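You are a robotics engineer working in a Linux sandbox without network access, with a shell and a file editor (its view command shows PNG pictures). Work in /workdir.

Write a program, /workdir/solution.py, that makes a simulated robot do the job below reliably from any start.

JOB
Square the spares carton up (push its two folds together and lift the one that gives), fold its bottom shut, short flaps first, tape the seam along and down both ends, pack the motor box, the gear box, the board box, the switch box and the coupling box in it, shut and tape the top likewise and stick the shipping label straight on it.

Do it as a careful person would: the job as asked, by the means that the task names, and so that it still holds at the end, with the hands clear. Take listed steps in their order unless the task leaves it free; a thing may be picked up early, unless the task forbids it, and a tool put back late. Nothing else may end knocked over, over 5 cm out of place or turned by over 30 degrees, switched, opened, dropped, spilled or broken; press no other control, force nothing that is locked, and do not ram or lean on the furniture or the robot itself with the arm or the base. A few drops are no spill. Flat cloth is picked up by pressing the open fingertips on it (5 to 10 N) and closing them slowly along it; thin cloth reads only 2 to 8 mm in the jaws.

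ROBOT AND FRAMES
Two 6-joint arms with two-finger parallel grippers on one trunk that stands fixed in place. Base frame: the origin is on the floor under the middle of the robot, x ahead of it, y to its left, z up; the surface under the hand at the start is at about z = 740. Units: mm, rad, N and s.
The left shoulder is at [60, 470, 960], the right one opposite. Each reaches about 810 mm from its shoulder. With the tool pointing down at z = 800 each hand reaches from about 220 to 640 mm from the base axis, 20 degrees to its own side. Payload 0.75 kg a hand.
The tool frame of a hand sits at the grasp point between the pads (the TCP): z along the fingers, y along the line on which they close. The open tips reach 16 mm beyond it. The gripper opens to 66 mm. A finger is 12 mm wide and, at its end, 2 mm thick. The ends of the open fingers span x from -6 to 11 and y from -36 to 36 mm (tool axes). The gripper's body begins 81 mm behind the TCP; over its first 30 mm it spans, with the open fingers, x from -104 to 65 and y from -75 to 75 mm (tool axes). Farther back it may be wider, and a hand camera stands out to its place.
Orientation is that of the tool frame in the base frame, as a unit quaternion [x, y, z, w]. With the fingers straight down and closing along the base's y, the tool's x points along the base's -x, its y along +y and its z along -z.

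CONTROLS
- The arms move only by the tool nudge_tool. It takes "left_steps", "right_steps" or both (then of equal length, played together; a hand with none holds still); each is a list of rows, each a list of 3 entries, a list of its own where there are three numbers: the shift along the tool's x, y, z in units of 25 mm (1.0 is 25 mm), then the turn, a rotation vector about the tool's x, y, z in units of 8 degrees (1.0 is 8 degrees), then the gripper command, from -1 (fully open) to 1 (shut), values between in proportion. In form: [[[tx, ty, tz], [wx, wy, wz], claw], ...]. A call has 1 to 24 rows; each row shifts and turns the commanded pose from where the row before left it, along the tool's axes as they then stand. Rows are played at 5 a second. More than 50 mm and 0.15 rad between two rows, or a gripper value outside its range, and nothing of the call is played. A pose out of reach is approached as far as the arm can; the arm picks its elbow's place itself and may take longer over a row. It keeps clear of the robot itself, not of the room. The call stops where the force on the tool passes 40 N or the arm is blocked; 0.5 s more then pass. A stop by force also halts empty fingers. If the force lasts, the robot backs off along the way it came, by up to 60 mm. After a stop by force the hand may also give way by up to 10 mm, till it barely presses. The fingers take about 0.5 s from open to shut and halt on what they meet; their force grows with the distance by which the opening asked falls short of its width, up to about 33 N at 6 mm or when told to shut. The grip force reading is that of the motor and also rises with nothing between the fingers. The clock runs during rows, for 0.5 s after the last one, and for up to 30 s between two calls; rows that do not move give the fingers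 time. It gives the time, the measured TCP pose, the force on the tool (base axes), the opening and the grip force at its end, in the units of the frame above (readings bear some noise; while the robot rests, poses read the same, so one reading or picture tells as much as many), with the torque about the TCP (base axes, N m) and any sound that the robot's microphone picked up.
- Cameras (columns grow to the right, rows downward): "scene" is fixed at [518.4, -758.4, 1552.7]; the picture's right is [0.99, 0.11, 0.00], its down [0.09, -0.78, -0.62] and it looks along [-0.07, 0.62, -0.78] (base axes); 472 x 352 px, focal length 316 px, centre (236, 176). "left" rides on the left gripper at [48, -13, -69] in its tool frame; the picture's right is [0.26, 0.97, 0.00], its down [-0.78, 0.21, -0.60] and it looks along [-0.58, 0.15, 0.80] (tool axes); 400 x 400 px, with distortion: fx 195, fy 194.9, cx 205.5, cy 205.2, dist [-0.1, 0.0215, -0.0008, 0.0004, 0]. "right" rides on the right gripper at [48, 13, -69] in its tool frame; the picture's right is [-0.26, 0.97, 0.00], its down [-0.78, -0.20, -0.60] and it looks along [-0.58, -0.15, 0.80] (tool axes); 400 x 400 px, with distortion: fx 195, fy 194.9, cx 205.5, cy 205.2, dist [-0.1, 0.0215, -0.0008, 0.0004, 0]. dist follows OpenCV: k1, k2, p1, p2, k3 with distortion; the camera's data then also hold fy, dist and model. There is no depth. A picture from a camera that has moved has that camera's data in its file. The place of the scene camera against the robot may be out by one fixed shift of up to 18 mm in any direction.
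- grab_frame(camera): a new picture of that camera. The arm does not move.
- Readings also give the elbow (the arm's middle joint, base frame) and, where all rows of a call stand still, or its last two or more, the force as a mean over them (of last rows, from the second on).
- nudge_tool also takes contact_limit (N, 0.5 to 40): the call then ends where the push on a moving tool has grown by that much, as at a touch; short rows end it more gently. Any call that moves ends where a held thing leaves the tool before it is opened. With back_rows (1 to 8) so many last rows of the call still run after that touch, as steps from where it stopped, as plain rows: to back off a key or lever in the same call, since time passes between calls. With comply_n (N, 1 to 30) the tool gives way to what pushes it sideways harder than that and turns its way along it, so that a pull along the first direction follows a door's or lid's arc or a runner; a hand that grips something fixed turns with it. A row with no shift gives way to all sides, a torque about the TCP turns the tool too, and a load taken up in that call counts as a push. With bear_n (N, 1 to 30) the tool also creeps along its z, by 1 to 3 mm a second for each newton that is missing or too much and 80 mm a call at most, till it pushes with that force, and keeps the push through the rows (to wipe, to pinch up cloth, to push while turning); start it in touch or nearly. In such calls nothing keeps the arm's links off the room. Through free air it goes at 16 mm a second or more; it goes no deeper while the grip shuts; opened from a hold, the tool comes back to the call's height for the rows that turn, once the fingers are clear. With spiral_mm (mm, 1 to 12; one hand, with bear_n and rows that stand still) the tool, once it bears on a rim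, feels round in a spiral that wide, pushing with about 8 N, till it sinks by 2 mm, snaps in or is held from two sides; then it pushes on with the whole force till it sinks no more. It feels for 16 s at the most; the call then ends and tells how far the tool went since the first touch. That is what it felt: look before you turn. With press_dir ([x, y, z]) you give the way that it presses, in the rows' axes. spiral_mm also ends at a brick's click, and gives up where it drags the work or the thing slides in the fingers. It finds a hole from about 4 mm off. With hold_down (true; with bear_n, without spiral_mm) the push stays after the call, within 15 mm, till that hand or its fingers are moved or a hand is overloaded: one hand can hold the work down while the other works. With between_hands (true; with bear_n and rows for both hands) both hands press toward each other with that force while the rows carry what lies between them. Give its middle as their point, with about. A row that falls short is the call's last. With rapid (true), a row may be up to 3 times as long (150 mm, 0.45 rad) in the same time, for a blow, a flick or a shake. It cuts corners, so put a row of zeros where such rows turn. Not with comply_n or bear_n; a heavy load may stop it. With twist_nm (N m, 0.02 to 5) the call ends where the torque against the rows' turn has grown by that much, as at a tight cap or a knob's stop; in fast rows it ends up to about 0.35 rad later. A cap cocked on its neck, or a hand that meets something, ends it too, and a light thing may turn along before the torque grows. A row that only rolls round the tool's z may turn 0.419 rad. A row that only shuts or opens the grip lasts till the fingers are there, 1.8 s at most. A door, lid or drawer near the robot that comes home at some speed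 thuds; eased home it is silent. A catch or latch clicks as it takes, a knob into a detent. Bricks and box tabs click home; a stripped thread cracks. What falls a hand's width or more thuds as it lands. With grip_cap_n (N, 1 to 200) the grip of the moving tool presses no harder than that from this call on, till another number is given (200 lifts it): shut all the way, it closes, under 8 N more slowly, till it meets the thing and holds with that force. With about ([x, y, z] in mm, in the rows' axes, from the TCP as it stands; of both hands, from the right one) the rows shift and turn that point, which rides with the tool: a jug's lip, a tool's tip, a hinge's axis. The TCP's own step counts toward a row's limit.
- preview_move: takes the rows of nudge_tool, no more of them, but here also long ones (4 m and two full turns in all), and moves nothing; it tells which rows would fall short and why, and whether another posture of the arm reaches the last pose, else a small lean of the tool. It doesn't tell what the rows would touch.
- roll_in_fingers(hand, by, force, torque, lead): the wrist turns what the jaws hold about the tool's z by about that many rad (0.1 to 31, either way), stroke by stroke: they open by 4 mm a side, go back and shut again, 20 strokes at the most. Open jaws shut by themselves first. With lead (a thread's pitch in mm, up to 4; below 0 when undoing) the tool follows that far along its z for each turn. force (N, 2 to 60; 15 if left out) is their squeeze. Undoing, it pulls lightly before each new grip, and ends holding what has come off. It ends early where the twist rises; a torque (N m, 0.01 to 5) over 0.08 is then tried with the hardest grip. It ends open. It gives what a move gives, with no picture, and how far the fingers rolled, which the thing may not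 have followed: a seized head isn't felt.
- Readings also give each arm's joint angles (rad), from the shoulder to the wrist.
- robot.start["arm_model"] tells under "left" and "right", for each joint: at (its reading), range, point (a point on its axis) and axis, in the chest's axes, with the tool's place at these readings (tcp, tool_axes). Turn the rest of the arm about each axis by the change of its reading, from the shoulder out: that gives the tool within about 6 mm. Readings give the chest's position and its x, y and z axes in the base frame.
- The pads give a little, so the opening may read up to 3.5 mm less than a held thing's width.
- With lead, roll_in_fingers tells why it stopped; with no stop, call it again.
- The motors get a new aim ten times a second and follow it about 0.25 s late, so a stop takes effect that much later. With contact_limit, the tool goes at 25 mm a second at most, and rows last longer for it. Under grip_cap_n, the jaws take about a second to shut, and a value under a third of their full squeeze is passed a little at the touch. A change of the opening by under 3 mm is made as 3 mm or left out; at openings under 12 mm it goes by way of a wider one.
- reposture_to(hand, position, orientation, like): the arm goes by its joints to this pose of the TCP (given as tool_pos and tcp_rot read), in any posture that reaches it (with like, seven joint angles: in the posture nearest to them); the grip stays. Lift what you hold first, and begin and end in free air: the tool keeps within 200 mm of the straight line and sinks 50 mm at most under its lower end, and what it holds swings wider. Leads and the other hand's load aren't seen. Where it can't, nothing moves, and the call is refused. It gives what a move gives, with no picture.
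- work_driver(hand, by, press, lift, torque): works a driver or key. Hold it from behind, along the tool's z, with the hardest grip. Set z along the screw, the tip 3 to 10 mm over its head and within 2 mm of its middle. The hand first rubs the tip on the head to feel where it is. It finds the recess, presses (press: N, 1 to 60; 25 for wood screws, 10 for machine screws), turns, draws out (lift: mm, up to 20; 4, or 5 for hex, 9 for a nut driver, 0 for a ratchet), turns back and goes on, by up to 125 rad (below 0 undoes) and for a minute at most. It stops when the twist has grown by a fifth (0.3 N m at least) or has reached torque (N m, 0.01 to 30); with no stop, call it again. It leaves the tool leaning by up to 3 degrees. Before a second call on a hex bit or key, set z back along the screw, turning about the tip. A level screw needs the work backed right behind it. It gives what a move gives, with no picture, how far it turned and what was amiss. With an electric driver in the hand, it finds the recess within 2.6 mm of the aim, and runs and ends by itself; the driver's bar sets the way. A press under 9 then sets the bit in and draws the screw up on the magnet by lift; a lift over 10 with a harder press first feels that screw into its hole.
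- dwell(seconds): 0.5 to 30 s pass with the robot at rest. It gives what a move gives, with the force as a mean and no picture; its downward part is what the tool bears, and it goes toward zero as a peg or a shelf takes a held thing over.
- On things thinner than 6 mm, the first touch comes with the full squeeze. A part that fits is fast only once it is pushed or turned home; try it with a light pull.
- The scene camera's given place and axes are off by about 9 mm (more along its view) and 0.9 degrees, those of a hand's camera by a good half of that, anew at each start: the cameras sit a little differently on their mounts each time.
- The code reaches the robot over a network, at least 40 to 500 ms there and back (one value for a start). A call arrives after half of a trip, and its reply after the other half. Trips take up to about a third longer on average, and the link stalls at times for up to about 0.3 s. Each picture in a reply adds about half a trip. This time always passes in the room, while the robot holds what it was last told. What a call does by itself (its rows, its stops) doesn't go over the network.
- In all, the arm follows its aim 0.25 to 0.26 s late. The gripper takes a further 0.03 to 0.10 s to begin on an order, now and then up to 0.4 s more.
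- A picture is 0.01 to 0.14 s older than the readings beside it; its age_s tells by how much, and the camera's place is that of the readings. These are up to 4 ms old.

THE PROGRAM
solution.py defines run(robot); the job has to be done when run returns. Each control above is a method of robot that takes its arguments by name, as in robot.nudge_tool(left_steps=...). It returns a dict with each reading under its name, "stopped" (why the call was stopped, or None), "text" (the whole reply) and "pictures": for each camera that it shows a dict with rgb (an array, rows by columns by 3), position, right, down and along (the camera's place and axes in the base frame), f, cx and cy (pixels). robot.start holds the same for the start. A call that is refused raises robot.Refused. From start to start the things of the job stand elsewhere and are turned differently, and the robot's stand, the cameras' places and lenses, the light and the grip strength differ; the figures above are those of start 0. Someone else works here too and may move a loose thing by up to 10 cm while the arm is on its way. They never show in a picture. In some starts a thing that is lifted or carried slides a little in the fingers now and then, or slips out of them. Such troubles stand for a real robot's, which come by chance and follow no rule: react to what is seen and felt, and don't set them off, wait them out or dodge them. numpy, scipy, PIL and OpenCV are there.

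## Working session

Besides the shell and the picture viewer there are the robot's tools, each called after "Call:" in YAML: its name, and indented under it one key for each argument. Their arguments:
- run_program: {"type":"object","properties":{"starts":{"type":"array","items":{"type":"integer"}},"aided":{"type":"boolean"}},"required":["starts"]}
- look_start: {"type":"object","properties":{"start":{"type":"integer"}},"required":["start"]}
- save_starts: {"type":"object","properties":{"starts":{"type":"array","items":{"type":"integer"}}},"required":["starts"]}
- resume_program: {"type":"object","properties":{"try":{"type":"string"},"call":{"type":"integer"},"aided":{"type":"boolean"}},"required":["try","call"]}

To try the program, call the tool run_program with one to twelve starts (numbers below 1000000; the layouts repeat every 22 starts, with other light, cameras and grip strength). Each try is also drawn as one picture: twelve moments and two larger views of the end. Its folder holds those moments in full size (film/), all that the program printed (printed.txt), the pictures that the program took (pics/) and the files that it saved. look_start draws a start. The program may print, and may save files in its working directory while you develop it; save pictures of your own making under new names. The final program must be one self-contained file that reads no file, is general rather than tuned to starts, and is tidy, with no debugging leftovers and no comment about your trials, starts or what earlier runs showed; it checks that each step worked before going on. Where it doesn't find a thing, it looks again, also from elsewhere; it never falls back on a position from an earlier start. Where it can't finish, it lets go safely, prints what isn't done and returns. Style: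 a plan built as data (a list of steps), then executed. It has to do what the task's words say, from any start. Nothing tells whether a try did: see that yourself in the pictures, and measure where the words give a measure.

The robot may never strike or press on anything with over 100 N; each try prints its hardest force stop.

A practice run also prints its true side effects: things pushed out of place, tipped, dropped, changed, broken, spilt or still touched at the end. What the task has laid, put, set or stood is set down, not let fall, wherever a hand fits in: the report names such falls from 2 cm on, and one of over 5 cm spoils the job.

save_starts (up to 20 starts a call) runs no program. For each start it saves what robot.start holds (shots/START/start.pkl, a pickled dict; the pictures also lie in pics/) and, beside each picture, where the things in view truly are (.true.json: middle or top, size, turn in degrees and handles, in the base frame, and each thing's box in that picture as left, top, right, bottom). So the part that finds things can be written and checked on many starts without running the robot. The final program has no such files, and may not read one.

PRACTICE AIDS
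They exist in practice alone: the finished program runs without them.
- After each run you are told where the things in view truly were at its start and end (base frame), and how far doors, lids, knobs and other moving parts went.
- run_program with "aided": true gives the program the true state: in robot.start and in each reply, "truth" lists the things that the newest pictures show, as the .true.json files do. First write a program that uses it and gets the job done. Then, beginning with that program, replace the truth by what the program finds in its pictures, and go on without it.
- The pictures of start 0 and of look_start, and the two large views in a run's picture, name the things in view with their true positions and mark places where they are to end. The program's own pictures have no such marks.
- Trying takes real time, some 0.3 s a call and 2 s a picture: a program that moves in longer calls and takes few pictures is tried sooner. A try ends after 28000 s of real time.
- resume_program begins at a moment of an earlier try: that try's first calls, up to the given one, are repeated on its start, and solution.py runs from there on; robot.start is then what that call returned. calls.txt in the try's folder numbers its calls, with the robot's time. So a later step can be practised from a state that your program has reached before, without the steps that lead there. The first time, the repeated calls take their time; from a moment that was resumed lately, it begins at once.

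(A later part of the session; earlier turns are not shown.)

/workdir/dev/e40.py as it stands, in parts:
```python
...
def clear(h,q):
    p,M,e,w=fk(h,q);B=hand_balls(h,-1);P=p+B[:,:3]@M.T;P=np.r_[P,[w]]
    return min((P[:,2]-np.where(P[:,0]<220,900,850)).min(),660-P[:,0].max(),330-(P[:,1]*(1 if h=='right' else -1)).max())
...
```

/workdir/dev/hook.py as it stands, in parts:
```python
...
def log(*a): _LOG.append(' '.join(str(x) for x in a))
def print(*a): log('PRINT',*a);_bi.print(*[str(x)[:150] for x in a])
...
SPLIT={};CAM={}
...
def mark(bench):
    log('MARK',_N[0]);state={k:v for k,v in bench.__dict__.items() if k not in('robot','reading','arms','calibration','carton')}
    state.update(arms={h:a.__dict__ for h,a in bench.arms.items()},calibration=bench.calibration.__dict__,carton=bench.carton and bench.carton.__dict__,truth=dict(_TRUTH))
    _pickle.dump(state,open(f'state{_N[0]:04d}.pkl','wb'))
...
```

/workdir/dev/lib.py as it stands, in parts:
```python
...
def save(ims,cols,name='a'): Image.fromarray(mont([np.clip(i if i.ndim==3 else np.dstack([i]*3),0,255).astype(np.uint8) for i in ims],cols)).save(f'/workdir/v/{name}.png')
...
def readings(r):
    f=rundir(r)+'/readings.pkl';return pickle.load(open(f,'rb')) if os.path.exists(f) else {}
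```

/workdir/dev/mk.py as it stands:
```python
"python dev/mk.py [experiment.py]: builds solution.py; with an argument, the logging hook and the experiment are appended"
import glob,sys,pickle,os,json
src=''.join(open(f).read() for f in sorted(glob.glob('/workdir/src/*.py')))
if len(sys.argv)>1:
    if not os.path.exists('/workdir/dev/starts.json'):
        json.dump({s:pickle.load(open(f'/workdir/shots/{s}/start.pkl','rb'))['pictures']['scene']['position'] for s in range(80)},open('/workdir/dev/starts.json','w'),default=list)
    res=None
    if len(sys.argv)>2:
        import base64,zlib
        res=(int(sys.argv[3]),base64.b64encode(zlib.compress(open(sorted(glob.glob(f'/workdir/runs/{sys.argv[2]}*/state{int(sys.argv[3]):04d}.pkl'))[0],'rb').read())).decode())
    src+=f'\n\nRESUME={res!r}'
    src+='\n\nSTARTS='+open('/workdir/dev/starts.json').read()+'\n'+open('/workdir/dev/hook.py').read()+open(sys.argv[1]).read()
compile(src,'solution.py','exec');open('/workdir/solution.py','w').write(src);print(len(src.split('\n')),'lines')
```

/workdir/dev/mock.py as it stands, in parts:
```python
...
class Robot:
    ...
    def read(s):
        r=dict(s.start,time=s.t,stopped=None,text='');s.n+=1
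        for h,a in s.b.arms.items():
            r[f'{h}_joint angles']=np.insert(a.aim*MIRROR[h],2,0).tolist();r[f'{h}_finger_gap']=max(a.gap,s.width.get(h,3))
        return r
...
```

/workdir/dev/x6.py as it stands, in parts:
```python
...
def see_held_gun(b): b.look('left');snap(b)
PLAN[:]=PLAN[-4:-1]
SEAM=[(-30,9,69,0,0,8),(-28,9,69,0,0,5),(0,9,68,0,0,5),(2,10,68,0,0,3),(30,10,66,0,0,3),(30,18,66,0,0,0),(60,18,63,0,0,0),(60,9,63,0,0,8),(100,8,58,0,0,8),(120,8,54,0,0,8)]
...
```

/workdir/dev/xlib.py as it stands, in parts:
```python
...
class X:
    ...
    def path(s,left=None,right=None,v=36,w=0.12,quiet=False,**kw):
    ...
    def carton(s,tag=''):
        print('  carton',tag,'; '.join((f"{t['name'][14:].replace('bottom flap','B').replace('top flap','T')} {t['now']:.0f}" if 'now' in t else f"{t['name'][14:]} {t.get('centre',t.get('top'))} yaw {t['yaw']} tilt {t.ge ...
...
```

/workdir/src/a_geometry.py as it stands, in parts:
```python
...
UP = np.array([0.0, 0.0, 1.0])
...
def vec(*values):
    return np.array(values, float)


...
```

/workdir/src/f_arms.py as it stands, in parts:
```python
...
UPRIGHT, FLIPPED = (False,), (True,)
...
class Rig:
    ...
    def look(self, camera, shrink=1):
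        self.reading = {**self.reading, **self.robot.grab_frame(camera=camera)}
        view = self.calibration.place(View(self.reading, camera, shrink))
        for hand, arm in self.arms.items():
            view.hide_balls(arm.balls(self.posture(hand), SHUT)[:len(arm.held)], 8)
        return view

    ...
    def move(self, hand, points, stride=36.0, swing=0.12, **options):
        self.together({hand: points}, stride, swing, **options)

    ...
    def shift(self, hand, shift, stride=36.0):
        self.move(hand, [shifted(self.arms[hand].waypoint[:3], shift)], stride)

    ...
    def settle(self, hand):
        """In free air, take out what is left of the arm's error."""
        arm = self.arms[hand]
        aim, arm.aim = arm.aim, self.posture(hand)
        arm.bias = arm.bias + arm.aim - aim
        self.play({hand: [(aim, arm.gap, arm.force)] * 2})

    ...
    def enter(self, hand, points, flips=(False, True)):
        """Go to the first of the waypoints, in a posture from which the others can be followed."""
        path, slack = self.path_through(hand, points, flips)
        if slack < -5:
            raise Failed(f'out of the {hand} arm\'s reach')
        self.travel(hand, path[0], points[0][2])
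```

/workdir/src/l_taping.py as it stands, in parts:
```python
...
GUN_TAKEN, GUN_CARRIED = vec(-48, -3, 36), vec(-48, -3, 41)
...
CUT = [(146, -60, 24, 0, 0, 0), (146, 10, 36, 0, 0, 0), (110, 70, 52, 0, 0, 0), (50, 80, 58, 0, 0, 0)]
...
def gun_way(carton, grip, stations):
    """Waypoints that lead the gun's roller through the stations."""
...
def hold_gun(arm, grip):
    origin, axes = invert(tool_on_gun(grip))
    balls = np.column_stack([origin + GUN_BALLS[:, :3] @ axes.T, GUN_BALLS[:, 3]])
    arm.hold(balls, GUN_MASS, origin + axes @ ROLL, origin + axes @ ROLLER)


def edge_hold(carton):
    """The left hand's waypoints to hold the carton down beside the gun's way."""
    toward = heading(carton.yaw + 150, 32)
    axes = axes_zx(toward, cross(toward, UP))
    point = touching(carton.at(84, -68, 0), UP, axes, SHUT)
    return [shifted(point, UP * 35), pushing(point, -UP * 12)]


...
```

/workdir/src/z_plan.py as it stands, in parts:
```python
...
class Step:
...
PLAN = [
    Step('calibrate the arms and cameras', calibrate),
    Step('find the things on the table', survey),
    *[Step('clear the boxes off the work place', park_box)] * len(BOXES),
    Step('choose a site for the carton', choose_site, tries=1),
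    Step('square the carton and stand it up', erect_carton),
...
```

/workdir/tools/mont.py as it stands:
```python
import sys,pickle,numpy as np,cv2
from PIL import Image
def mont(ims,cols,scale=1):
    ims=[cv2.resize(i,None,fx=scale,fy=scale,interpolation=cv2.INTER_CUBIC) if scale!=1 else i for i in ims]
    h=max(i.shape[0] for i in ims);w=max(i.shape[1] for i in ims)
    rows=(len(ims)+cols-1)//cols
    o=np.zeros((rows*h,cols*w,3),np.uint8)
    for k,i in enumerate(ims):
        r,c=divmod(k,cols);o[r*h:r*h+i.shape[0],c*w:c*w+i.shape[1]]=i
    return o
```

```bash
cd /workdir && python - <<'E'
s=open('dev/x6.py').read().split("PLAN[:]=")[0]
open('dev/x6.py','w').write(s)
s+='''
SPLIT.clear();SPLIT['go']=1
def go(b,side,*st,v=6):
    c=replace(b.carton,centre=b.carton.centre+b.carton.axes[:,1]*side);log('  go',st)
    b.move('right',gun_way(c,b.gun_grip,st),v,.06)
def f(b):
    b.gun_grip=GUN_CARRIED;hold_gun(b.arms['right'],GUN_CARRIED)
    b.enter('right',gun_way(b.carton,b.gun_grip,[(-105,62,66,6,0,0)]),FLIPPED)
    mark(b)
    go(b,-38,(-105,20,70,0,0,0),v=14);b.settle('right')
    for u,N in((-105,2.5),(-85,4),(-65,5.5),(-45,7)): go(b,-38,(u,12,70,0,0,N),(u+20,12,70,0,0,N))
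    go(b,-38,(-25,130,62,0,0,0),v=20)
    go(b,28,(-105,20,70,0,0,0),v=20)
    go(b,28,(-105,11,70,0,0,9),(-85,11,70,0,0,9),(-85,20,70,0,0,0),(-45,20,70,0,0,0),(-45,11,70,0,0,9),(-25,11,70,0,0,9))
    go(b,28,(-25,130,62,0,0,0),v=20)
PLAN[:]=[Step('t',f,tries=1)]
'''
open('dev/x7.py','w').write(s)
E
python dev/mk.py dev/x7.py 087_start0 258
```

```text
2435 lines
```

Call:
resume_program:
  try: "087_start0"
  call: 258
  aided: true

```text
start 0: the program ran to its end; ended at 533 s after 39 calls; force stops 0; side effects: sc carton back bottom is still touched; sc carton front bottom is still touched; sc gun is still touched; picture: runs/089_start0/film.png
truly, at the start (base frame, mm): spares carton middle [420.0, -255.0, 742.0], turned -71.0 degrees; motor box middle [376.0, -40.0, 763.0], turned -94.0 degrees; spares carton inside top [378.0, -269.0, 828.0], turned -71.0 degrees; gear box middle [441.0, 102.0, 756.0], turned 21.0 degrees; board box middle [501.0, -26.0, 751.0], turned -78.0 degrees; switch box middle [379.0, 196.0, 753.0], turned 48.0 degrees; coupling box middle [593.0, -156.0, 755.0], turned 106.0 degrees; shipping label middle [557.0, 163.0, 815.0], turned -75.0 degrees; spares carton left bottom flap middle [323.0, -251.0, 749.0], turned to 0.0 degrees (shut 90.0, open 0.0); spares carton left wall middle [408.0, -221.0, 749.0], turned to 2.0 degrees (shut 90.0, open 0.0); spares carton front bottom flap middle [331.0, -286.0, 742.0], turned to 0.0 degrees (shut 90.0, open 0.0); spares carton left top flap middle [493.0, -192.0, 749.0], turned to 0.0 degrees (shut 90.0, open 0.0); spares carton front top flap middle [508.0, -223.0, 742.0], turned to 0.0 degrees (shut 90.0, open 0.0); spares carton back bottom flap middle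 [388.0, -446.0, 752.0], turned to 0.0 degrees (shut 90.0, open 0.0); spares carton back wall middle [476.0, -415.0, 752.0], turned to 178.0 degrees (shut 90.0, open 0.0); label feeder middle [582.0, 169.0, 777.0], turned -75.0 degrees
truly, at the end (base frame, mm): spares carton middle [383.0, -251.0, 876.0], turned -55.0 degrees; motor box middle [370.0, -794.0, 763.0], turned 134.0 degrees; spares carton inside top [454.0, -201.0, 921.0], turned -55.0 degrees; board box middle [369.0, -915.0, 751.0], turned -145.0 degrees; shipping label middle [557.0, 163.0, 815.0], turned -75.0 degrees; spares carton left bottom flap middle [409.0, -140.0, 923.0], turned to 90.0 degrees (shut 90.0, open 0.0); red tape gun middle [433.0, -222.0, 1207.0], turned -61.0 degrees; spares carton front bottom flap middle [418.0, -226.0, 927.0], turned to 90.3 degrees (shut 90.0, open 0.0); spares carton left wall middle [386.0, -104.0, 876.0], turned to 87.7 degrees (shut 90.0, open 0.0); spares carton back bottom flap middle [494.0, -181.0, 927.0], turned to 90.3 degrees (shut 90.0, open 0.0); spares carton right bottom flap middle [503.0, -267.0, 923.0], turned to 90.0 degrees (shut 90.0, open 0.0); spares carton front top flap middle [385.0, -250.0, 783.0], turned to 2.5 degrees (shut 90.0, open 0.0); spares carton right wall middle [526.0, -303.0, 876.0], turned to 87.7 degrees (shut 90.0, open 0.0); spares carton right top flap middle [526.0, -303.0, 786.0], turned to 0.0 degrees (shut 90.0, open 0.0); label feeder middle [582.0, 169.0, 777.0], turned -75.0 degrees
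truly, parts that move: spares carton left bottom flap turns from 90 (shut) to 0 (open) degrees: 0 at the start, 0 to 90 on the way, 90 at the end; spares carton left wall turns from 90 (shut) to 0 (open) degrees: 2 at the start, 2 to 87.7 on the way, 87.7 at the end; spares carton front bottom flap turns from 90 (shut) to 0 (open) degrees: 0 at the start, 0 to 90.3 on the way, 90.3 at the end; spares carton left top flap turns from 90 (shut) to 0 (open) degrees: 0 at the start, 0 to 0 on the way, 0 at the end; spares carton front top flap turns from 90 (shut) to 0 (open) degrees: 0 at the start, 0 to 2.5 on the way, 2.5 at the end; spares carton back bottom flap turns from 90 (shut) to 0 (open) degrees: 0 at the start, 0 to 90.3 on the way, 90.3 at the end; spares carton back wall turns from 90 (shut) to 0 (open) degrees: 178 at the start, 178 to 178 on the way, 178 at the end; spares carton right bottom flap turns from 90 (shut) to 0 (open) degrees: 90 at the start, 90 to 90 on the way, 90 at the end
done
```

```bash
cd /workdir && dev/p 089 135 | grep -v '^#.*go:'; python - <<'E'
import sys;sys.path.insert(0,'/workdir/dev')
from lib import *
ims=[]
R=readings('089');N=[n for n in R if 'scene' in R[n]['pictures']]
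for r,n in (('088',275),('088',283),('089',N[9]),('089',N[11]),('089',N[-3]),('089',N[-1])):
    im=cv2.imdecode(readings(r)[n]['pictures']['scene']['rgb'],1);ims.append(cv2.resize(im[100:240,170:320],None,fx=3.5,fy=3.5,interpolation=cv2.INTER_CUBIC))
save(ims,3)
E
```

```text
/workdir/runs/089_start0
START -1
resumed; lags [array([-0.2,  0. , -2.4]), array([2.4, 1.6, 2.7])]
== t () call 258 t486
MARK 260
  go ((-105, 20, 70, 0, 0, 0),)
    snap 262 true roller (-113,-27,21) psi 69 | model (-113,-41,22) psi 70 aim psi 70 est [ 0.3 -0.6 -0.2] gap 21.8 |  [384, -250, 876]
#263 t498 settle:1163 f:2428 | r lag(2,-1,0) r1 g21.8 F(0,0,0) est(-2,0,1) rd4
  go ((-105, 12, 70, 0, 0, 2.5), (-85, 12, 70, 0, 0, 2.5))
    snap 265 true roller (-111,-29,12) psi 70 | model (-111,-43,12) psi 70 aim psi 70 est [ 0.6  0.5 -2.3] gap 21.8 |  [384, -250, 876]
    snap 267 true roller (-92,-29,12) psi 69 | model (-92,-44,11) psi 69 aim psi 70 est [ 0.9  0.6 -2.1] gap 21.8 |  [384, -250, 876] y
  go ((-85, 12, 70, 0, 0, 4), (-65, 12, 70, 0, 0, 4))
    snap 269 true roller (-93,-30,12) psi 69 | model (-92,-44,13) psi 69 aim psi 70 est [ 0.8  0.5 -4.5] gap 21.8 |  [384, -250, 876] y
    snap 271 true roller (-74,-27,12) psi 69 | model (-74,-42,13) psi 69 aim psi 70 est [ 0.9 -0.  -4.6] gap 21.6 |  [384, -250, 876] y
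  go ((-65, 12, 70, 0, 0, 5.5), (-45, 12, 70, 0, 0, 5.5))
    snap 273 true roller (-74,-27,12) psi 69 | model (-74,-42,13) psi 69 aim psi 70 est [ 0.9  0.  -6.1] gap 21.6 |  [384, -250, 876] y
    snap 275 true roller (-55,-26,12) psi 69 | model (-54,-41,12) psi 69 aim psi 70 est [ 0.8 -0.1 -6.3] gap 21.6 |  [384, -250, 876] y
  go ((-45, 12, 70, 0, 0, 7), (-25, 12, 70, 0, 0, 7))
    snap 277 true roller (-55,-26,12) psi 69 | model (-54,-40,11) psi 70 aim psi 70 est [ 0.8 -0.4 -7.8] gap 21.6 |  [384, -250, 876] y
    snap 279 true roller (-38,-27,12) psi 69 | model (-35,-42,12) psi 70 aim psi 70 est [ 1.1 -0.3 -6.5] gap 21.6 |  [384, -250, 876] y
  go ((-25, 130, 62, 0, 0, 0),)
    snap 281 true roller (-28,-27,130) psi 61 | model (-26,-43,128) psi 62 aim psi 62 est [-0.4  0.8 -1.2] gap 21.6 |  [384, -250, 876]
  go ((-105, 20, 70, 0, 0, 0),)
    snap 283 true roller (-110,37,18) psi 69 | model (-109,22,19) psi 70 aim psi 70 est [0.6 0.6 1.2] gap 21.6 |  [384, -250, 876] y-55
  go ((-105, 11, 70, 0, 0, 9), (-85, 11, 70, 0, 0, 9), (-85, 20, 70, 0, 0, 0), (-45, 20, 70, 0, 0, 0), (-45, 11, 70, 0, 0, 9), (-25, 11
    snap 285 true roller (-107,42,12) psi 70 | model (-107,24,12) psi 71 aim psi 70 est [ -0.5  -1.3 -10.3] gap 21.6 |  [384, -250, 876
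    snap 287 true roller (-94,41,12) psi 69 | model (-94,25,12) psi 70 aim psi 70 est [ 0.8 -0.9 -9.3] gap 21.6 |  [384, -250, 876] y-5
    snap 289 true roller (-92,38,19) psi 68 | model (-89,24,19) psi 70 aim psi 70 est [ 0.2  0.1 -0.4] gap 21.6 |  [384, -250, 876] y-5
    snap 291 true roller (-50,38,22) psi 69 | model (-48,21,22) psi 70 aim psi 70 est [ 0.   0.4 -1.2] gap 21.6 |  [384, -250, 876] y-5
    snap 293 true roller (-49,38,12) psi 69 | model (-46,23,12) psi 70 aim psi 70 est [ -0.3  -1.  -10.4] gap 21.6 |  [384, -250, 876] 
    snap 295 true roller (-39,39,12) psi 68 | model (-36,24,11) psi 69 aim psi 70 est [ 1.3 -1.2 -8.5] gap 21.6 |  [384, -251, 876] y-5
  go ((-25, 130, 62, 0, 0, 0),)
    snap 297 true roller (-29,37,130) psi 61 | model (-28,22,130) psi 62 aim psi 62 est [-0.1  0.2 -0.9] gap 21.6 |  [383, -251, 876] y
   cpu 0 site [ 452.6 -194.1  119.6]
MARK 297
PRINT done
```

View /workdir/v/a.png

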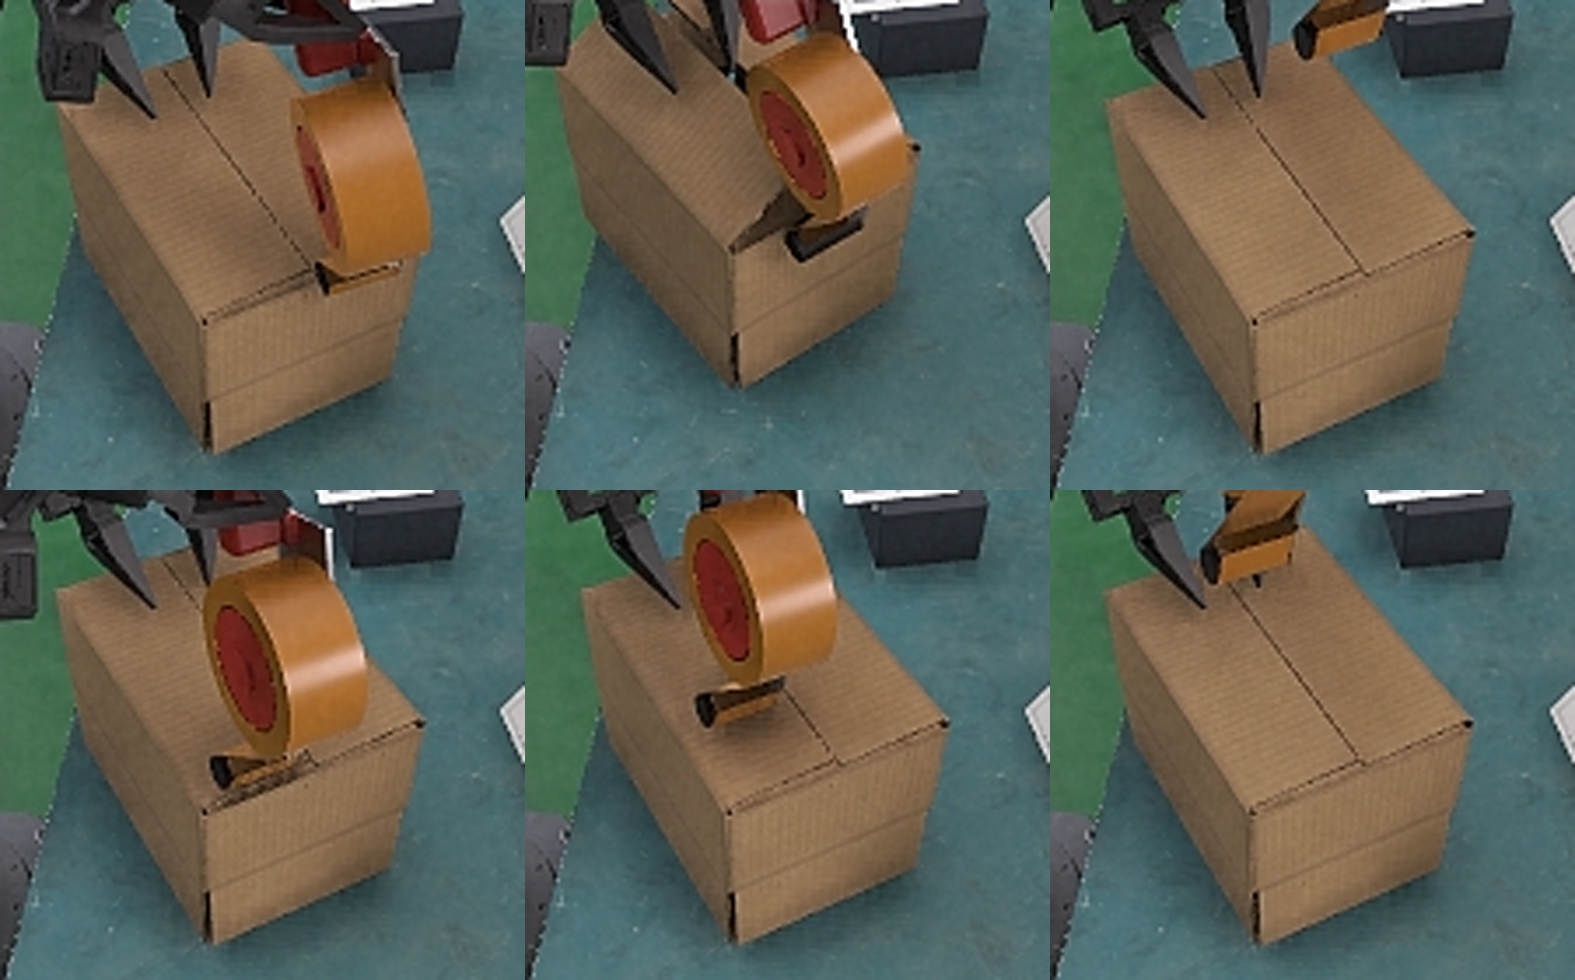

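```bash
cd /workdir && python - <<'E'
s=open('dev/x6.py').read()
s+='''
SPLIT.clear();SPLIT['go']=1
def go(b,side,*st,v=6):
    c=replace(b.carton,centre=b.carton.centre+b.carton.axes[:,1]*side);log('  go',side,st)
    b.move('right',gun_way(c,b.gun_grip,st),v,.06)
def f(b):
    b.gun_grip=vec(-48,-3,38);hold_gun(b.arms['right'],b.gun_grip)
    go(b,0,(-108,20,70,0,0,0),v=14);b.settle('right')
    for u,N in((-108,2),(-88,3.5),(-68,5),(-48,6.5),(-28,8.5)): go(b,0,(u,12,70,0,0,N),(u+20,12,70,0,0,N))
    b.shift('left', UP * 25, 8);way = edge_hold(b.carton);b.move('left', way[:1], 20, 0.1);b.move('left', way[1:], 8)
    go(b,0,(-8,20,70,0,0,0),(35,20,68,0,0,0),(35,12,68,0,0,8.5),(60,12,66,0,0,8.5))
    go(b,14,(62,12,66,0,0,8.5),(85,12,64,0,0,8.5))
    go(b,0,(87,12,64,0,0,8.5),(122,12,58,0,0,8.5))
    go(b,0,(126,20,54,0,0,0),(146,12,40,0,0,0),(146,-14,22,0,0,0),(136,-14,20,0,-4,0),(136,-34,20,0,-4,0),(134,-34,20,0,-6,0),(134,-60,20,0,-6,0))
    go(b,0,*CUT,v=14)
    b.look('left')
PLAN[:]=[Step('t',f,tries=1)]
'''
open('dev/x7.py','w').write(s)
E
python dev/mk.py dev/x7.py 089_start0 260
```

```text
2436 lines
```

Call:
resume_program:
  try: "089_start0"
  call: 260
  aided: true

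```text
start 0: the program ran to its end; ended at 570 s after 65 calls; force stops 0; side effects: sc carton back bottom is still touched; sc gun is still touched; picture: runs/090_start0/film.png
truly, at the start (base frame, mm): spares carton middle [420.0, -255.0, 742.0], turned -71.0 degrees; motor box middle [376.0, -40.0, 763.0], turned -94.0 degrees; spares carton inside top [378.0, -269.0, 828.0], turned -71.0 degrees; gear box middle [441.0, 102.0, 756.0], turned 21.0 degrees; board box middle [501.0, -26.0, 751.0], turned -78.0 degrees; switch box middle [379.0, 196.0, 753.0], turned 48.0 degrees; coupling box middle [593.0, -156.0, 755.0], turned 106.0 degrees; shipping label middle [557.0, 163.0, 815.0], turned -75.0 degrees; spares carton left bottom flap middle [323.0, -251.0, 749.0], turned to 0.0 degrees (shut 90.0, open 0.0); spares carton left wall middle [408.0, -221.0, 749.0], turned to 2.0 degrees (shut 90.0, open 0.0); spares carton front bottom flap middle [331.0, -286.0, 742.0], turned to 0.0 degrees (shut 90.0, open 0.0); spares carton left top flap middle [493.0, -192.0, 749.0], turned to 0.0 degrees (shut 90.0, open 0.0); spares carton front top flap middle [508.0, -223.0, 742.0], turned to 0.0 degrees (shut 90.0, open 0.0); spares carton back bottom flap middle [388.0, -446.0, 752.0], turned to 0.0 degrees (shut 90.0, open 0.0); spares carton back wall middle [476.0, -415.0, 752.0], turned to 178.0 degrees (shut 90.0, open 0.0); label feeder middle [582.0, 169.0, 777.0], turned -75.0 degrees
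truly, at the end (base frame, mm): spares carton middle [385.0, -250.0, 876.0], turned -55.0 degrees; spares carton inside top [456.0, -200.0, 921.0], turned -55.0 degrees; shipping label middle [557.0, 163.0, 815.0], turned -75.0 degrees; red tape gun middle [407.0, -136.0, 1153.0], turned -62.0 degrees; spares carton left bottom flap middle [412.0, -139.0, 923.0], turned to 89.9 degrees (shut 90.0, open 0.0); spares carton back bottom flap middle [496.0, -180.0, 927.0], turned to 90.2 degrees (shut 90.0, open 0.0); spares carton left wall middle [388.0, -103.0, 876.0], turned to 87.7 degrees (shut 90.0, open 0.0); spares carton back wall middle [531.0, -156.0, 876.0], turned to 92.3 degrees (shut 90.0, open 0.0); spares carton front bottom flap middle [421.0, -225.0, 927.0], turned to 90.0 degrees (shut 90.0, open 0.0); spares carton left top flap middle [388.0, -102.0, 786.0], turned to -1.1 degrees (shut 90.0, open 0.0); spares carton right bottom flap middle [505.0, -266.0, 923.0], turned to 89.9 degrees (shut 90.0, open 0.0); spares carton right wall middle [528.0, -303.0, 876.0], turned to 87.7 degrees (shut 90.0, open 0.0); spares carton front top flap middle [386.0, -250.0, 783.0], turned to 1.0 degrees (shut 90.0, open 0.0); spares carton right top flap middle [528.0, -303.0, 787.0], turned to 0.0 degrees (shut 90.0, open 0.0); label feeder middle [582.0, 169.0, 777.0], turned -75.0 degrees; leaflet middle [848.0, -249.0, 873.0], turned -72.0 degrees
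truly, parts that move: spares carton left bottom flap turns from 90 (shut) to 0 (open) degrees: 0 at the start, 0 to 90 on the way, 89.9 at the end; spares carton left wall turns from 90 (shut) to 0 (open) degrees: 2 at the start, 2 to 87.8 on the way, 87.7 at the end; spares carton front bottom flap turns from 90 (shut) to 0 (open) degrees: 0 at the start, 0 to 90.3 on the way, 90 at the end; spares carton left top flap turns from 90 (shut) to 0 (open) degrees: 0 at the start, -1.1 to 0 on the way, -1.1 at the end; spares carton front top flap turns from 90 (shut) to 0 (open) degrees: 0 at the start, 0 to 2.1 on the way, 1 at the end; spares carton back bottom flap turns from 90 (shut) to 0 (open) degrees: 0 at the start, 0 to 90.3 on the way, 90.2 at the end; spares carton back wall turns from 90 (shut) to 0 (open) degrees: 178 at the start, 92.3 to 178 on the way, 92.3 at the end; spares carton right bottom flap turns from 90 (shut) to 0 (open) degrees: 90 at the start, 89.9 to 90 on the way, 89.9 at the end
done
```

```bash
cd /workdir && dev/p 090 125 | grep -v '^#.*go:'; python - <<'E'
import sys;sys.path.insert(0,'/workdir/dev')
from lib import *
ims=[]
R=readings('090');N=[n for n in R if 'scene' in R[n]['pictures']];print([N[i] for i in (10,12,14,18,20,-1)])
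for i in (10,12,14,18,20,-1):
    im=cv2.imdecode(R[N[i]]['pictures']['scene']['rgb'],1);ims.append(cv2.resize(im[100:240,170:320],None,fx=3.5,fy=3.5,interpolation=cv2.INTER_CUBIC))
ims.append(cv2.imdecode(R[max(R)]['pictures']['left']['rgb'],1))
save(ims,4)
E
```

```text
/workdir/runs/090_start0
START -1
resumed; lags [array([ 0. ,  0.1, -2.3]), array([ 0.4,  1.4, -0.6])]
== t () call 260 t494
  go 0 ((-108, 20, 70, 0, 0, 0),)
    snap 262 true roller (-115,1,20) psi 70 | model (-117,-4,20) psi 69 aim psi 70 est [ 0.6 -0.1  0.7] gap 21.8 |  [384, -25
#263 t498 settle:1163 f:2426 | r lag(0,0,0) r1 g21.8 F(0,0,0) est(-2,0,2) rd11
  go 0 ((-108, 12, 70, 0, 0, 2), (-88, 12, 70, 0, 0, 2))
    snap 265 true roller (-113,2,12) psi 70 | model (-112,-4,12) psi 71 aim psi 70 est [ 0.5  0.4 -1.3] gap 21.8 |  [384, -25
    snap 267 true roller (-90,-2,12) psi 70 | model (-91,-5,12) psi 70 aim psi 70 est [ 0.6  1.3 -1.7] gap 21.8 |  [384, -250
  go 0 ((-88, 12, 70, 0, 0, 3.5), (-68, 12, 70, 0, 0, 3.5))
   >> heard: rip t 502.4
    snap 269 true roller (-88,1,12) psi 71 | model (-90,-4,12) psi 70 aim psi 70 est [ 0.1  0.3 -3.9] gap 21.8 |  [384, -250,
   >> heard: rip t 504.4
    snap 271 true roller (-73,1,12) psi 70 | model (-73,-3,12) psi 70 aim psi 70 est [ 0.6  0.7 -3.1] gap 21.8 |  [384, -250,
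  go 0 ((-68, 12, 70, 0, 0, 5), (-48, 12, 70, 0, 0, 5))
    snap 273 true roller (-71,2,12) psi 70 | model (-72,-3,13) psi 70 aim psi 70 est [ 0.4  0.  -5.5] gap 21.8 |  [384, -250,
   >> heard: rip t 508.1
    snap 275 true roller (-56,3,11) psi 70 | model (-56,0,11) psi 70 aim psi 70 est [ 0.9 -0.2 -5.6] gap 21.6 |  [384, -250, 
  go 0 ((-48, 12, 70, 0, 0, 6.5), (-28, 12, 70, 0, 0, 6.5))
    snap 277 true roller (-55,6,11) psi 70 | model (-55,0,12) psi 70 aim psi 70 est [ 0.5 -1.2 -7.6] gap 21.6 |  [384, -250, 
   >> heard: rip t 511.7
    snap 279 true roller (-37,1,11) psi 70 | model (-36,-3,12) psi 70 aim psi 70 est [ 1.2  0.8 -6.7] gap 21.6 |  [384, -250,
  go 0 ((-28, 12, 70, 0, 0, 8.5), (-8, 12, 70, 0, 0, 8.5))
    snap 281 true roller (-36,1,11) psi 70 | model (-35,-3,12) psi 70 aim psi 70 est [ 1.   0.2 -7.5] gap 21.6 |  [384, -250,
   >> heard: rip t 515.3
    snap 283 true roller (-19,1,11) psi 69 | model (-17,-3,11) psi 70 aim psi 70 est [ 1.4  0.8 -7. ] gap 21.6 |  [384, -250,
#284 t517 f:2428 | l lag(-1,2,0) r0 g45.9 F(0,0,0) est(1,-2,-2) rd6
#285 t521 f:2428 | l lag(1,1,3) r0 g0.0 F(0,0,0) est(1,-2,0) rd5
#286 t523 f:2428 | l lag(0,1,-2) r1 g0.0 F(0,0,-12) est(1,-2,-13) rd21
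  go 0 ((-8, 20, 70, 0, 0, 0), (35, 20, 68, 0, 0, 0), (35, 12, 68, 0, 0, 8.5), (60, 12, 66, 0, 0, 8.5))
    snap 288 true roller (-10,1,14) psi 70 | model (-8,-3,14) psi 71 aim psi 70 est [0.4 1.8 2.6] gap 21.6 |  [384, -250, 876
    snap 290 true roller (30,0,19) psi 67 | model (33,-3,19) psi 68 aim psi 68 est [ 0.1  0.3 -0.3] gap 21.6 |  [384, -250, 8
   >> heard: rip t 529.3
    snap 292 true roller (31,3,11) psi 67 | model (33,-2,12) psi 68 aim psi 68 est [ 0.  -1.2 -9.5] gap 21.6 |  [384, -250, 8
   >> heard: rip t 531.8
    snap 294 true roller (47,2,12) psi 65 | model (50,-3,11) psi 66 aim psi 66 est [ 1.4  1.7 -7. ] gap 21.6 |  [384, -250, 8
  go 14 ((62, 12, 66, 0, 0, 8.5), (85, 12, 64, 0, 0, 8.5))
    snap 296 true roller (56,14,11) psi 66 | model (59,11,12) psi 67 aim psi 66 est [ 0.4  1.2 -7.3] gap 21.6 |  [384, -250, 
    snap 298 true roller (76,19,11) psi 63 | model (78,12,11) psi 64 aim psi 64 est [ 0.9  0.1 -7.6] gap 21.6 |  [384, -250, 
  go 0 ((87, 12, 64, 0, 0, 8.5), (122, 12, 58, 0, 0, 8.5))
    snap 300 true roller (79,11,11) psi 63 | model (82,-2,10) psi 64 aim psi 64 est [ 0.7  0.1 -7.9] gap 21.8 |  [385, -250, 
    snap 302 true roller (107,14,11) psi 55 | model (117,-1,7) psi 59 aim psi 58 est [ 0.9  1.  -6.4] gap 22.4 |  [385, -250,
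  go 0 ((126, 20, 54, 0, 0, 0), (146, 12, 40, 0, 0, 0), (146, -14, 22, 0, 0, 0), (136, -14, 20, 0, -4, 0), (136, -34, 20, 0, 
    snap 304 true roller (122,13,18) psi 53 | model (124,1,17) psi 54 aim psi 54 est [-0.  -0.5 -0.1] gap 21.8 |  [385, -250,
    snap 306 true roller (142,12,12) psi 40 | model (142,-1,13) psi 40 aim psi 40 est [-0.1 -0.1 -0.7] gap 21.8 |  [385, -250
    snap 308 true roller (141,11,-13) psi 21 | model (141,-2,-15) psi 22 aim psi 22 est [-0.1  0.3 -0.5] gap 21.8 |  [385, -2
    snap 310 true roller (133,16,-15) psi 20 | model (130,1,-10) psi 19 aim psi 20 est [-4.1 -1.4 -1.7] gap 22.1 |  [385, -25
    snap 312 true roller (133,19,-34) psi 21 | model (129,2,-28) psi 19 aim psi 20 est [-4.1 -1.6 -2.1] gap 22.1 |  [385, -25
    snap 314 true roller (133,20,-37) psi 21 | model (126,1,-28) psi 19 aim psi 20 est [-6.1 -1.3 -2.5] gap 22.4 |  [385, -25
   >> heard: snap t 558.8
    snap 316 true roller (132,30,-66) psi 23 | model (123,3,-52) psi 18 aim psi 20 est [-5.7 -1.8 -2.7] gap 22.7 |  [385, -25
  go 0 ((146, -60, 24, 0, 0, 0), (146, 10, 36, 0, 0, 0), (110, 70, 52, 0, 0, 0), (50, 80, 58, 0, 0, 0))
    snap 318 true roller (148,26,-72) psi 28 | model (136,-1,-60) psi 24 aim psi 24 est [ 0.7  0.7 -0.6] gap 22.7 |  [385, -2
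    snap 320 true roller (156,26,-2) psi 40 | model (140,-2,9) psi 36 aim psi 36 est [ 0.2  0.5 -0.7] gap 22.7 |  [385, -250,
    snap 322 true roller (119,19,64) psi 56 | model (103,-3,70) psi 52 aim psi 52 est [ 0.7  0.9 -0.5] gap 22.7 |  [385, -250
    snap 324 true roller (55,12,76) psi 61 | model (44,-2,80) psi 58 aim psi 58 est [0.8 0.  0.2] gap 22.4 |  [385, -250, 876
   cpu 1 site [ 452.6 -194.1  119.6]
MARK 325
PRINT done
[283, 290, 294, 302, 306, 324]
```

View /workdir/v/a.png

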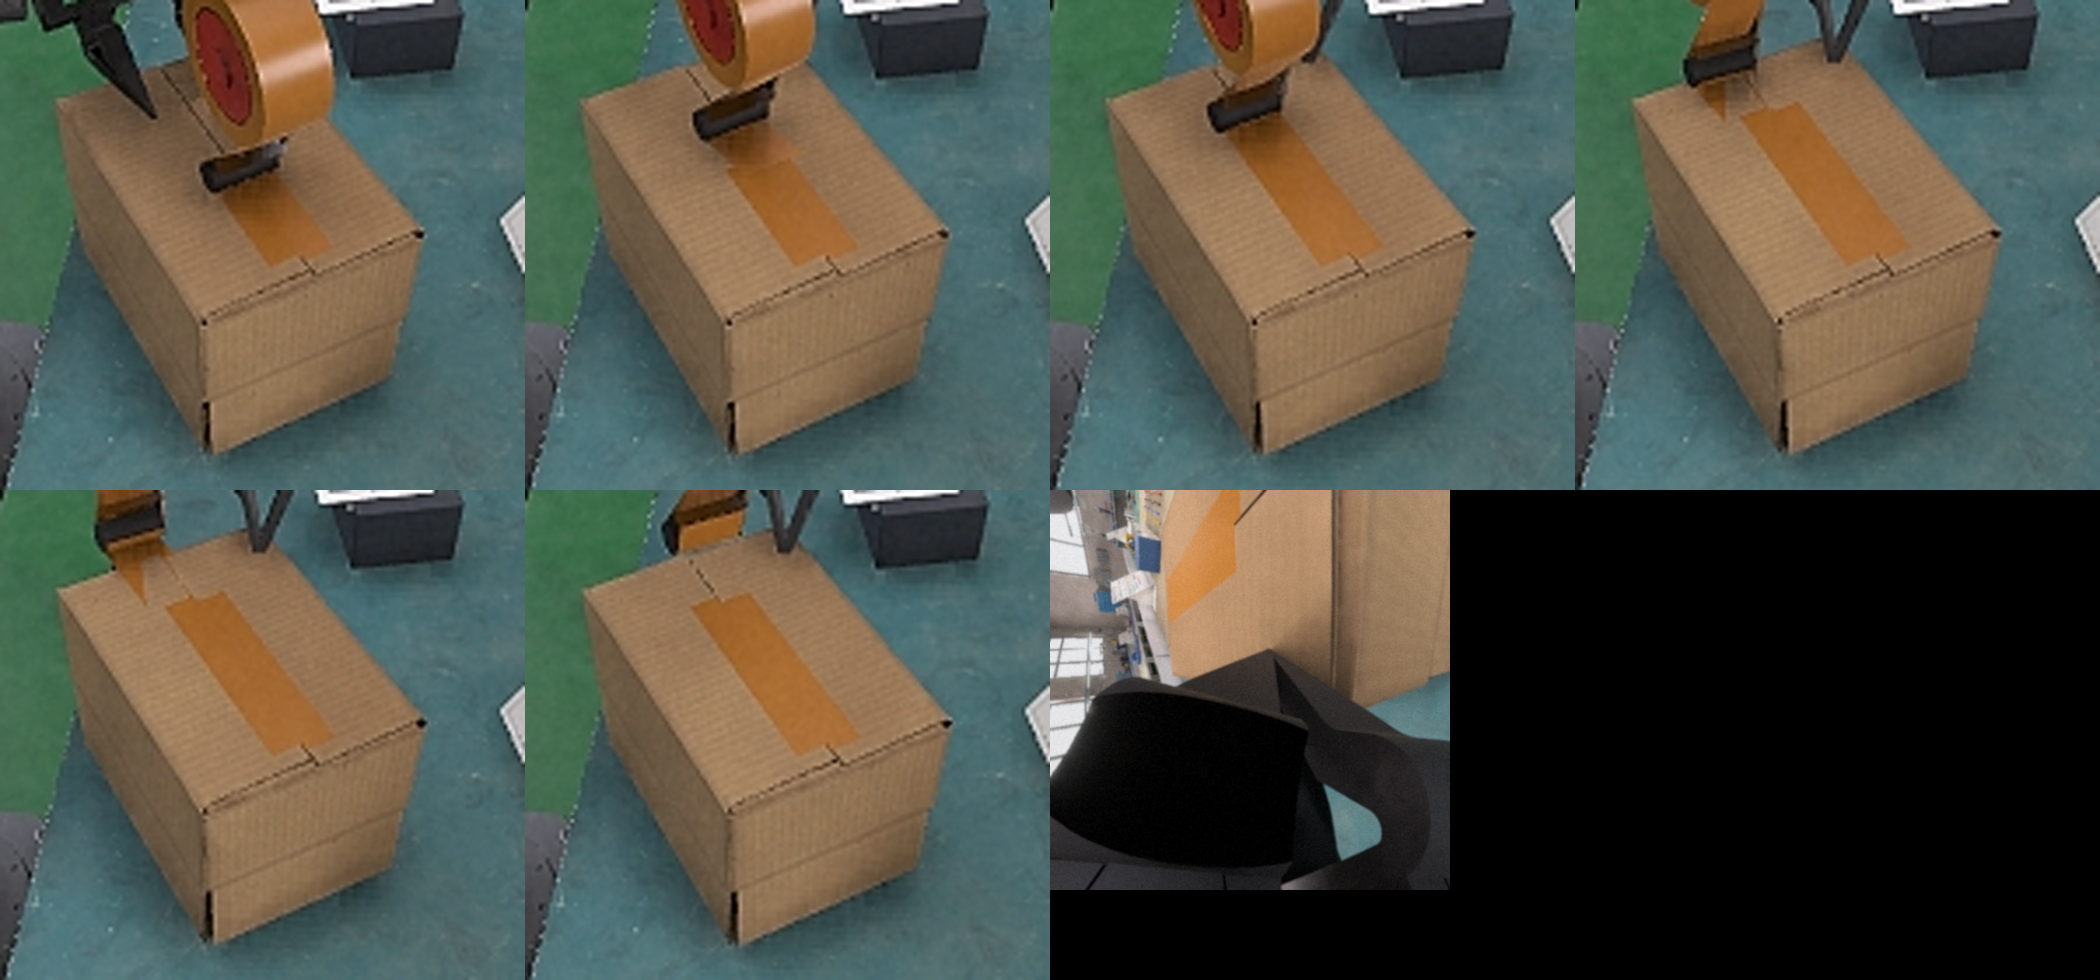

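```bash
cd /workdir && python - <<'E'
import sys;sys.path.insert(0,'/workdir/dev')
from lib import *
R=readings('090');print([k for k in R[268]]);print(R[268]['text'][-400:]);print({k:v for k,v in R[268].items() if 'hear' in k or 'sound' in k})
E
```

```text
['stopped', 'text', 'time', 'left_tool_pos', 'left_tcp_rot', 'left_contact_force', 'left_torque', 'left_finger_gap', 'left_grasp_force', 'left_joint angles', 'left_elbow', 'right_tool_pos', 'right_tcp_rot', 'right_contact_force', 'right_torque', 'right_finger_gap', 'right_grasp_force', 'right_joint angles', 'right_elbow', "right joints allow a turn about the tool's z of", 'chest position', 'chest axes', 'heard', 'truth', 'pictures']
t_force: [5.7, 1.4, 1.6]
right_torque: [0.1, -0.13, 0.06]
right_finger_gap: 21.8
right_grasp_force: 32.9
right_joint angles: [0.532, -0.108, 0.0, 1.742, 2.876, -0.557, -0.093]
right_elbow: [83.1, -456.3, 1265.0]
right joints allow a turn about the tool's z of: [3.142, -2.967]
chest position: [-0.1, 0.3, 960.0]
chest axes: [[1.0, 0.0, 0.0003], [0.0, 1.0, -0.0001], [-0.0003, 0.0001, 1.0]]
heard: rip
{'heard': 'rip'}
```

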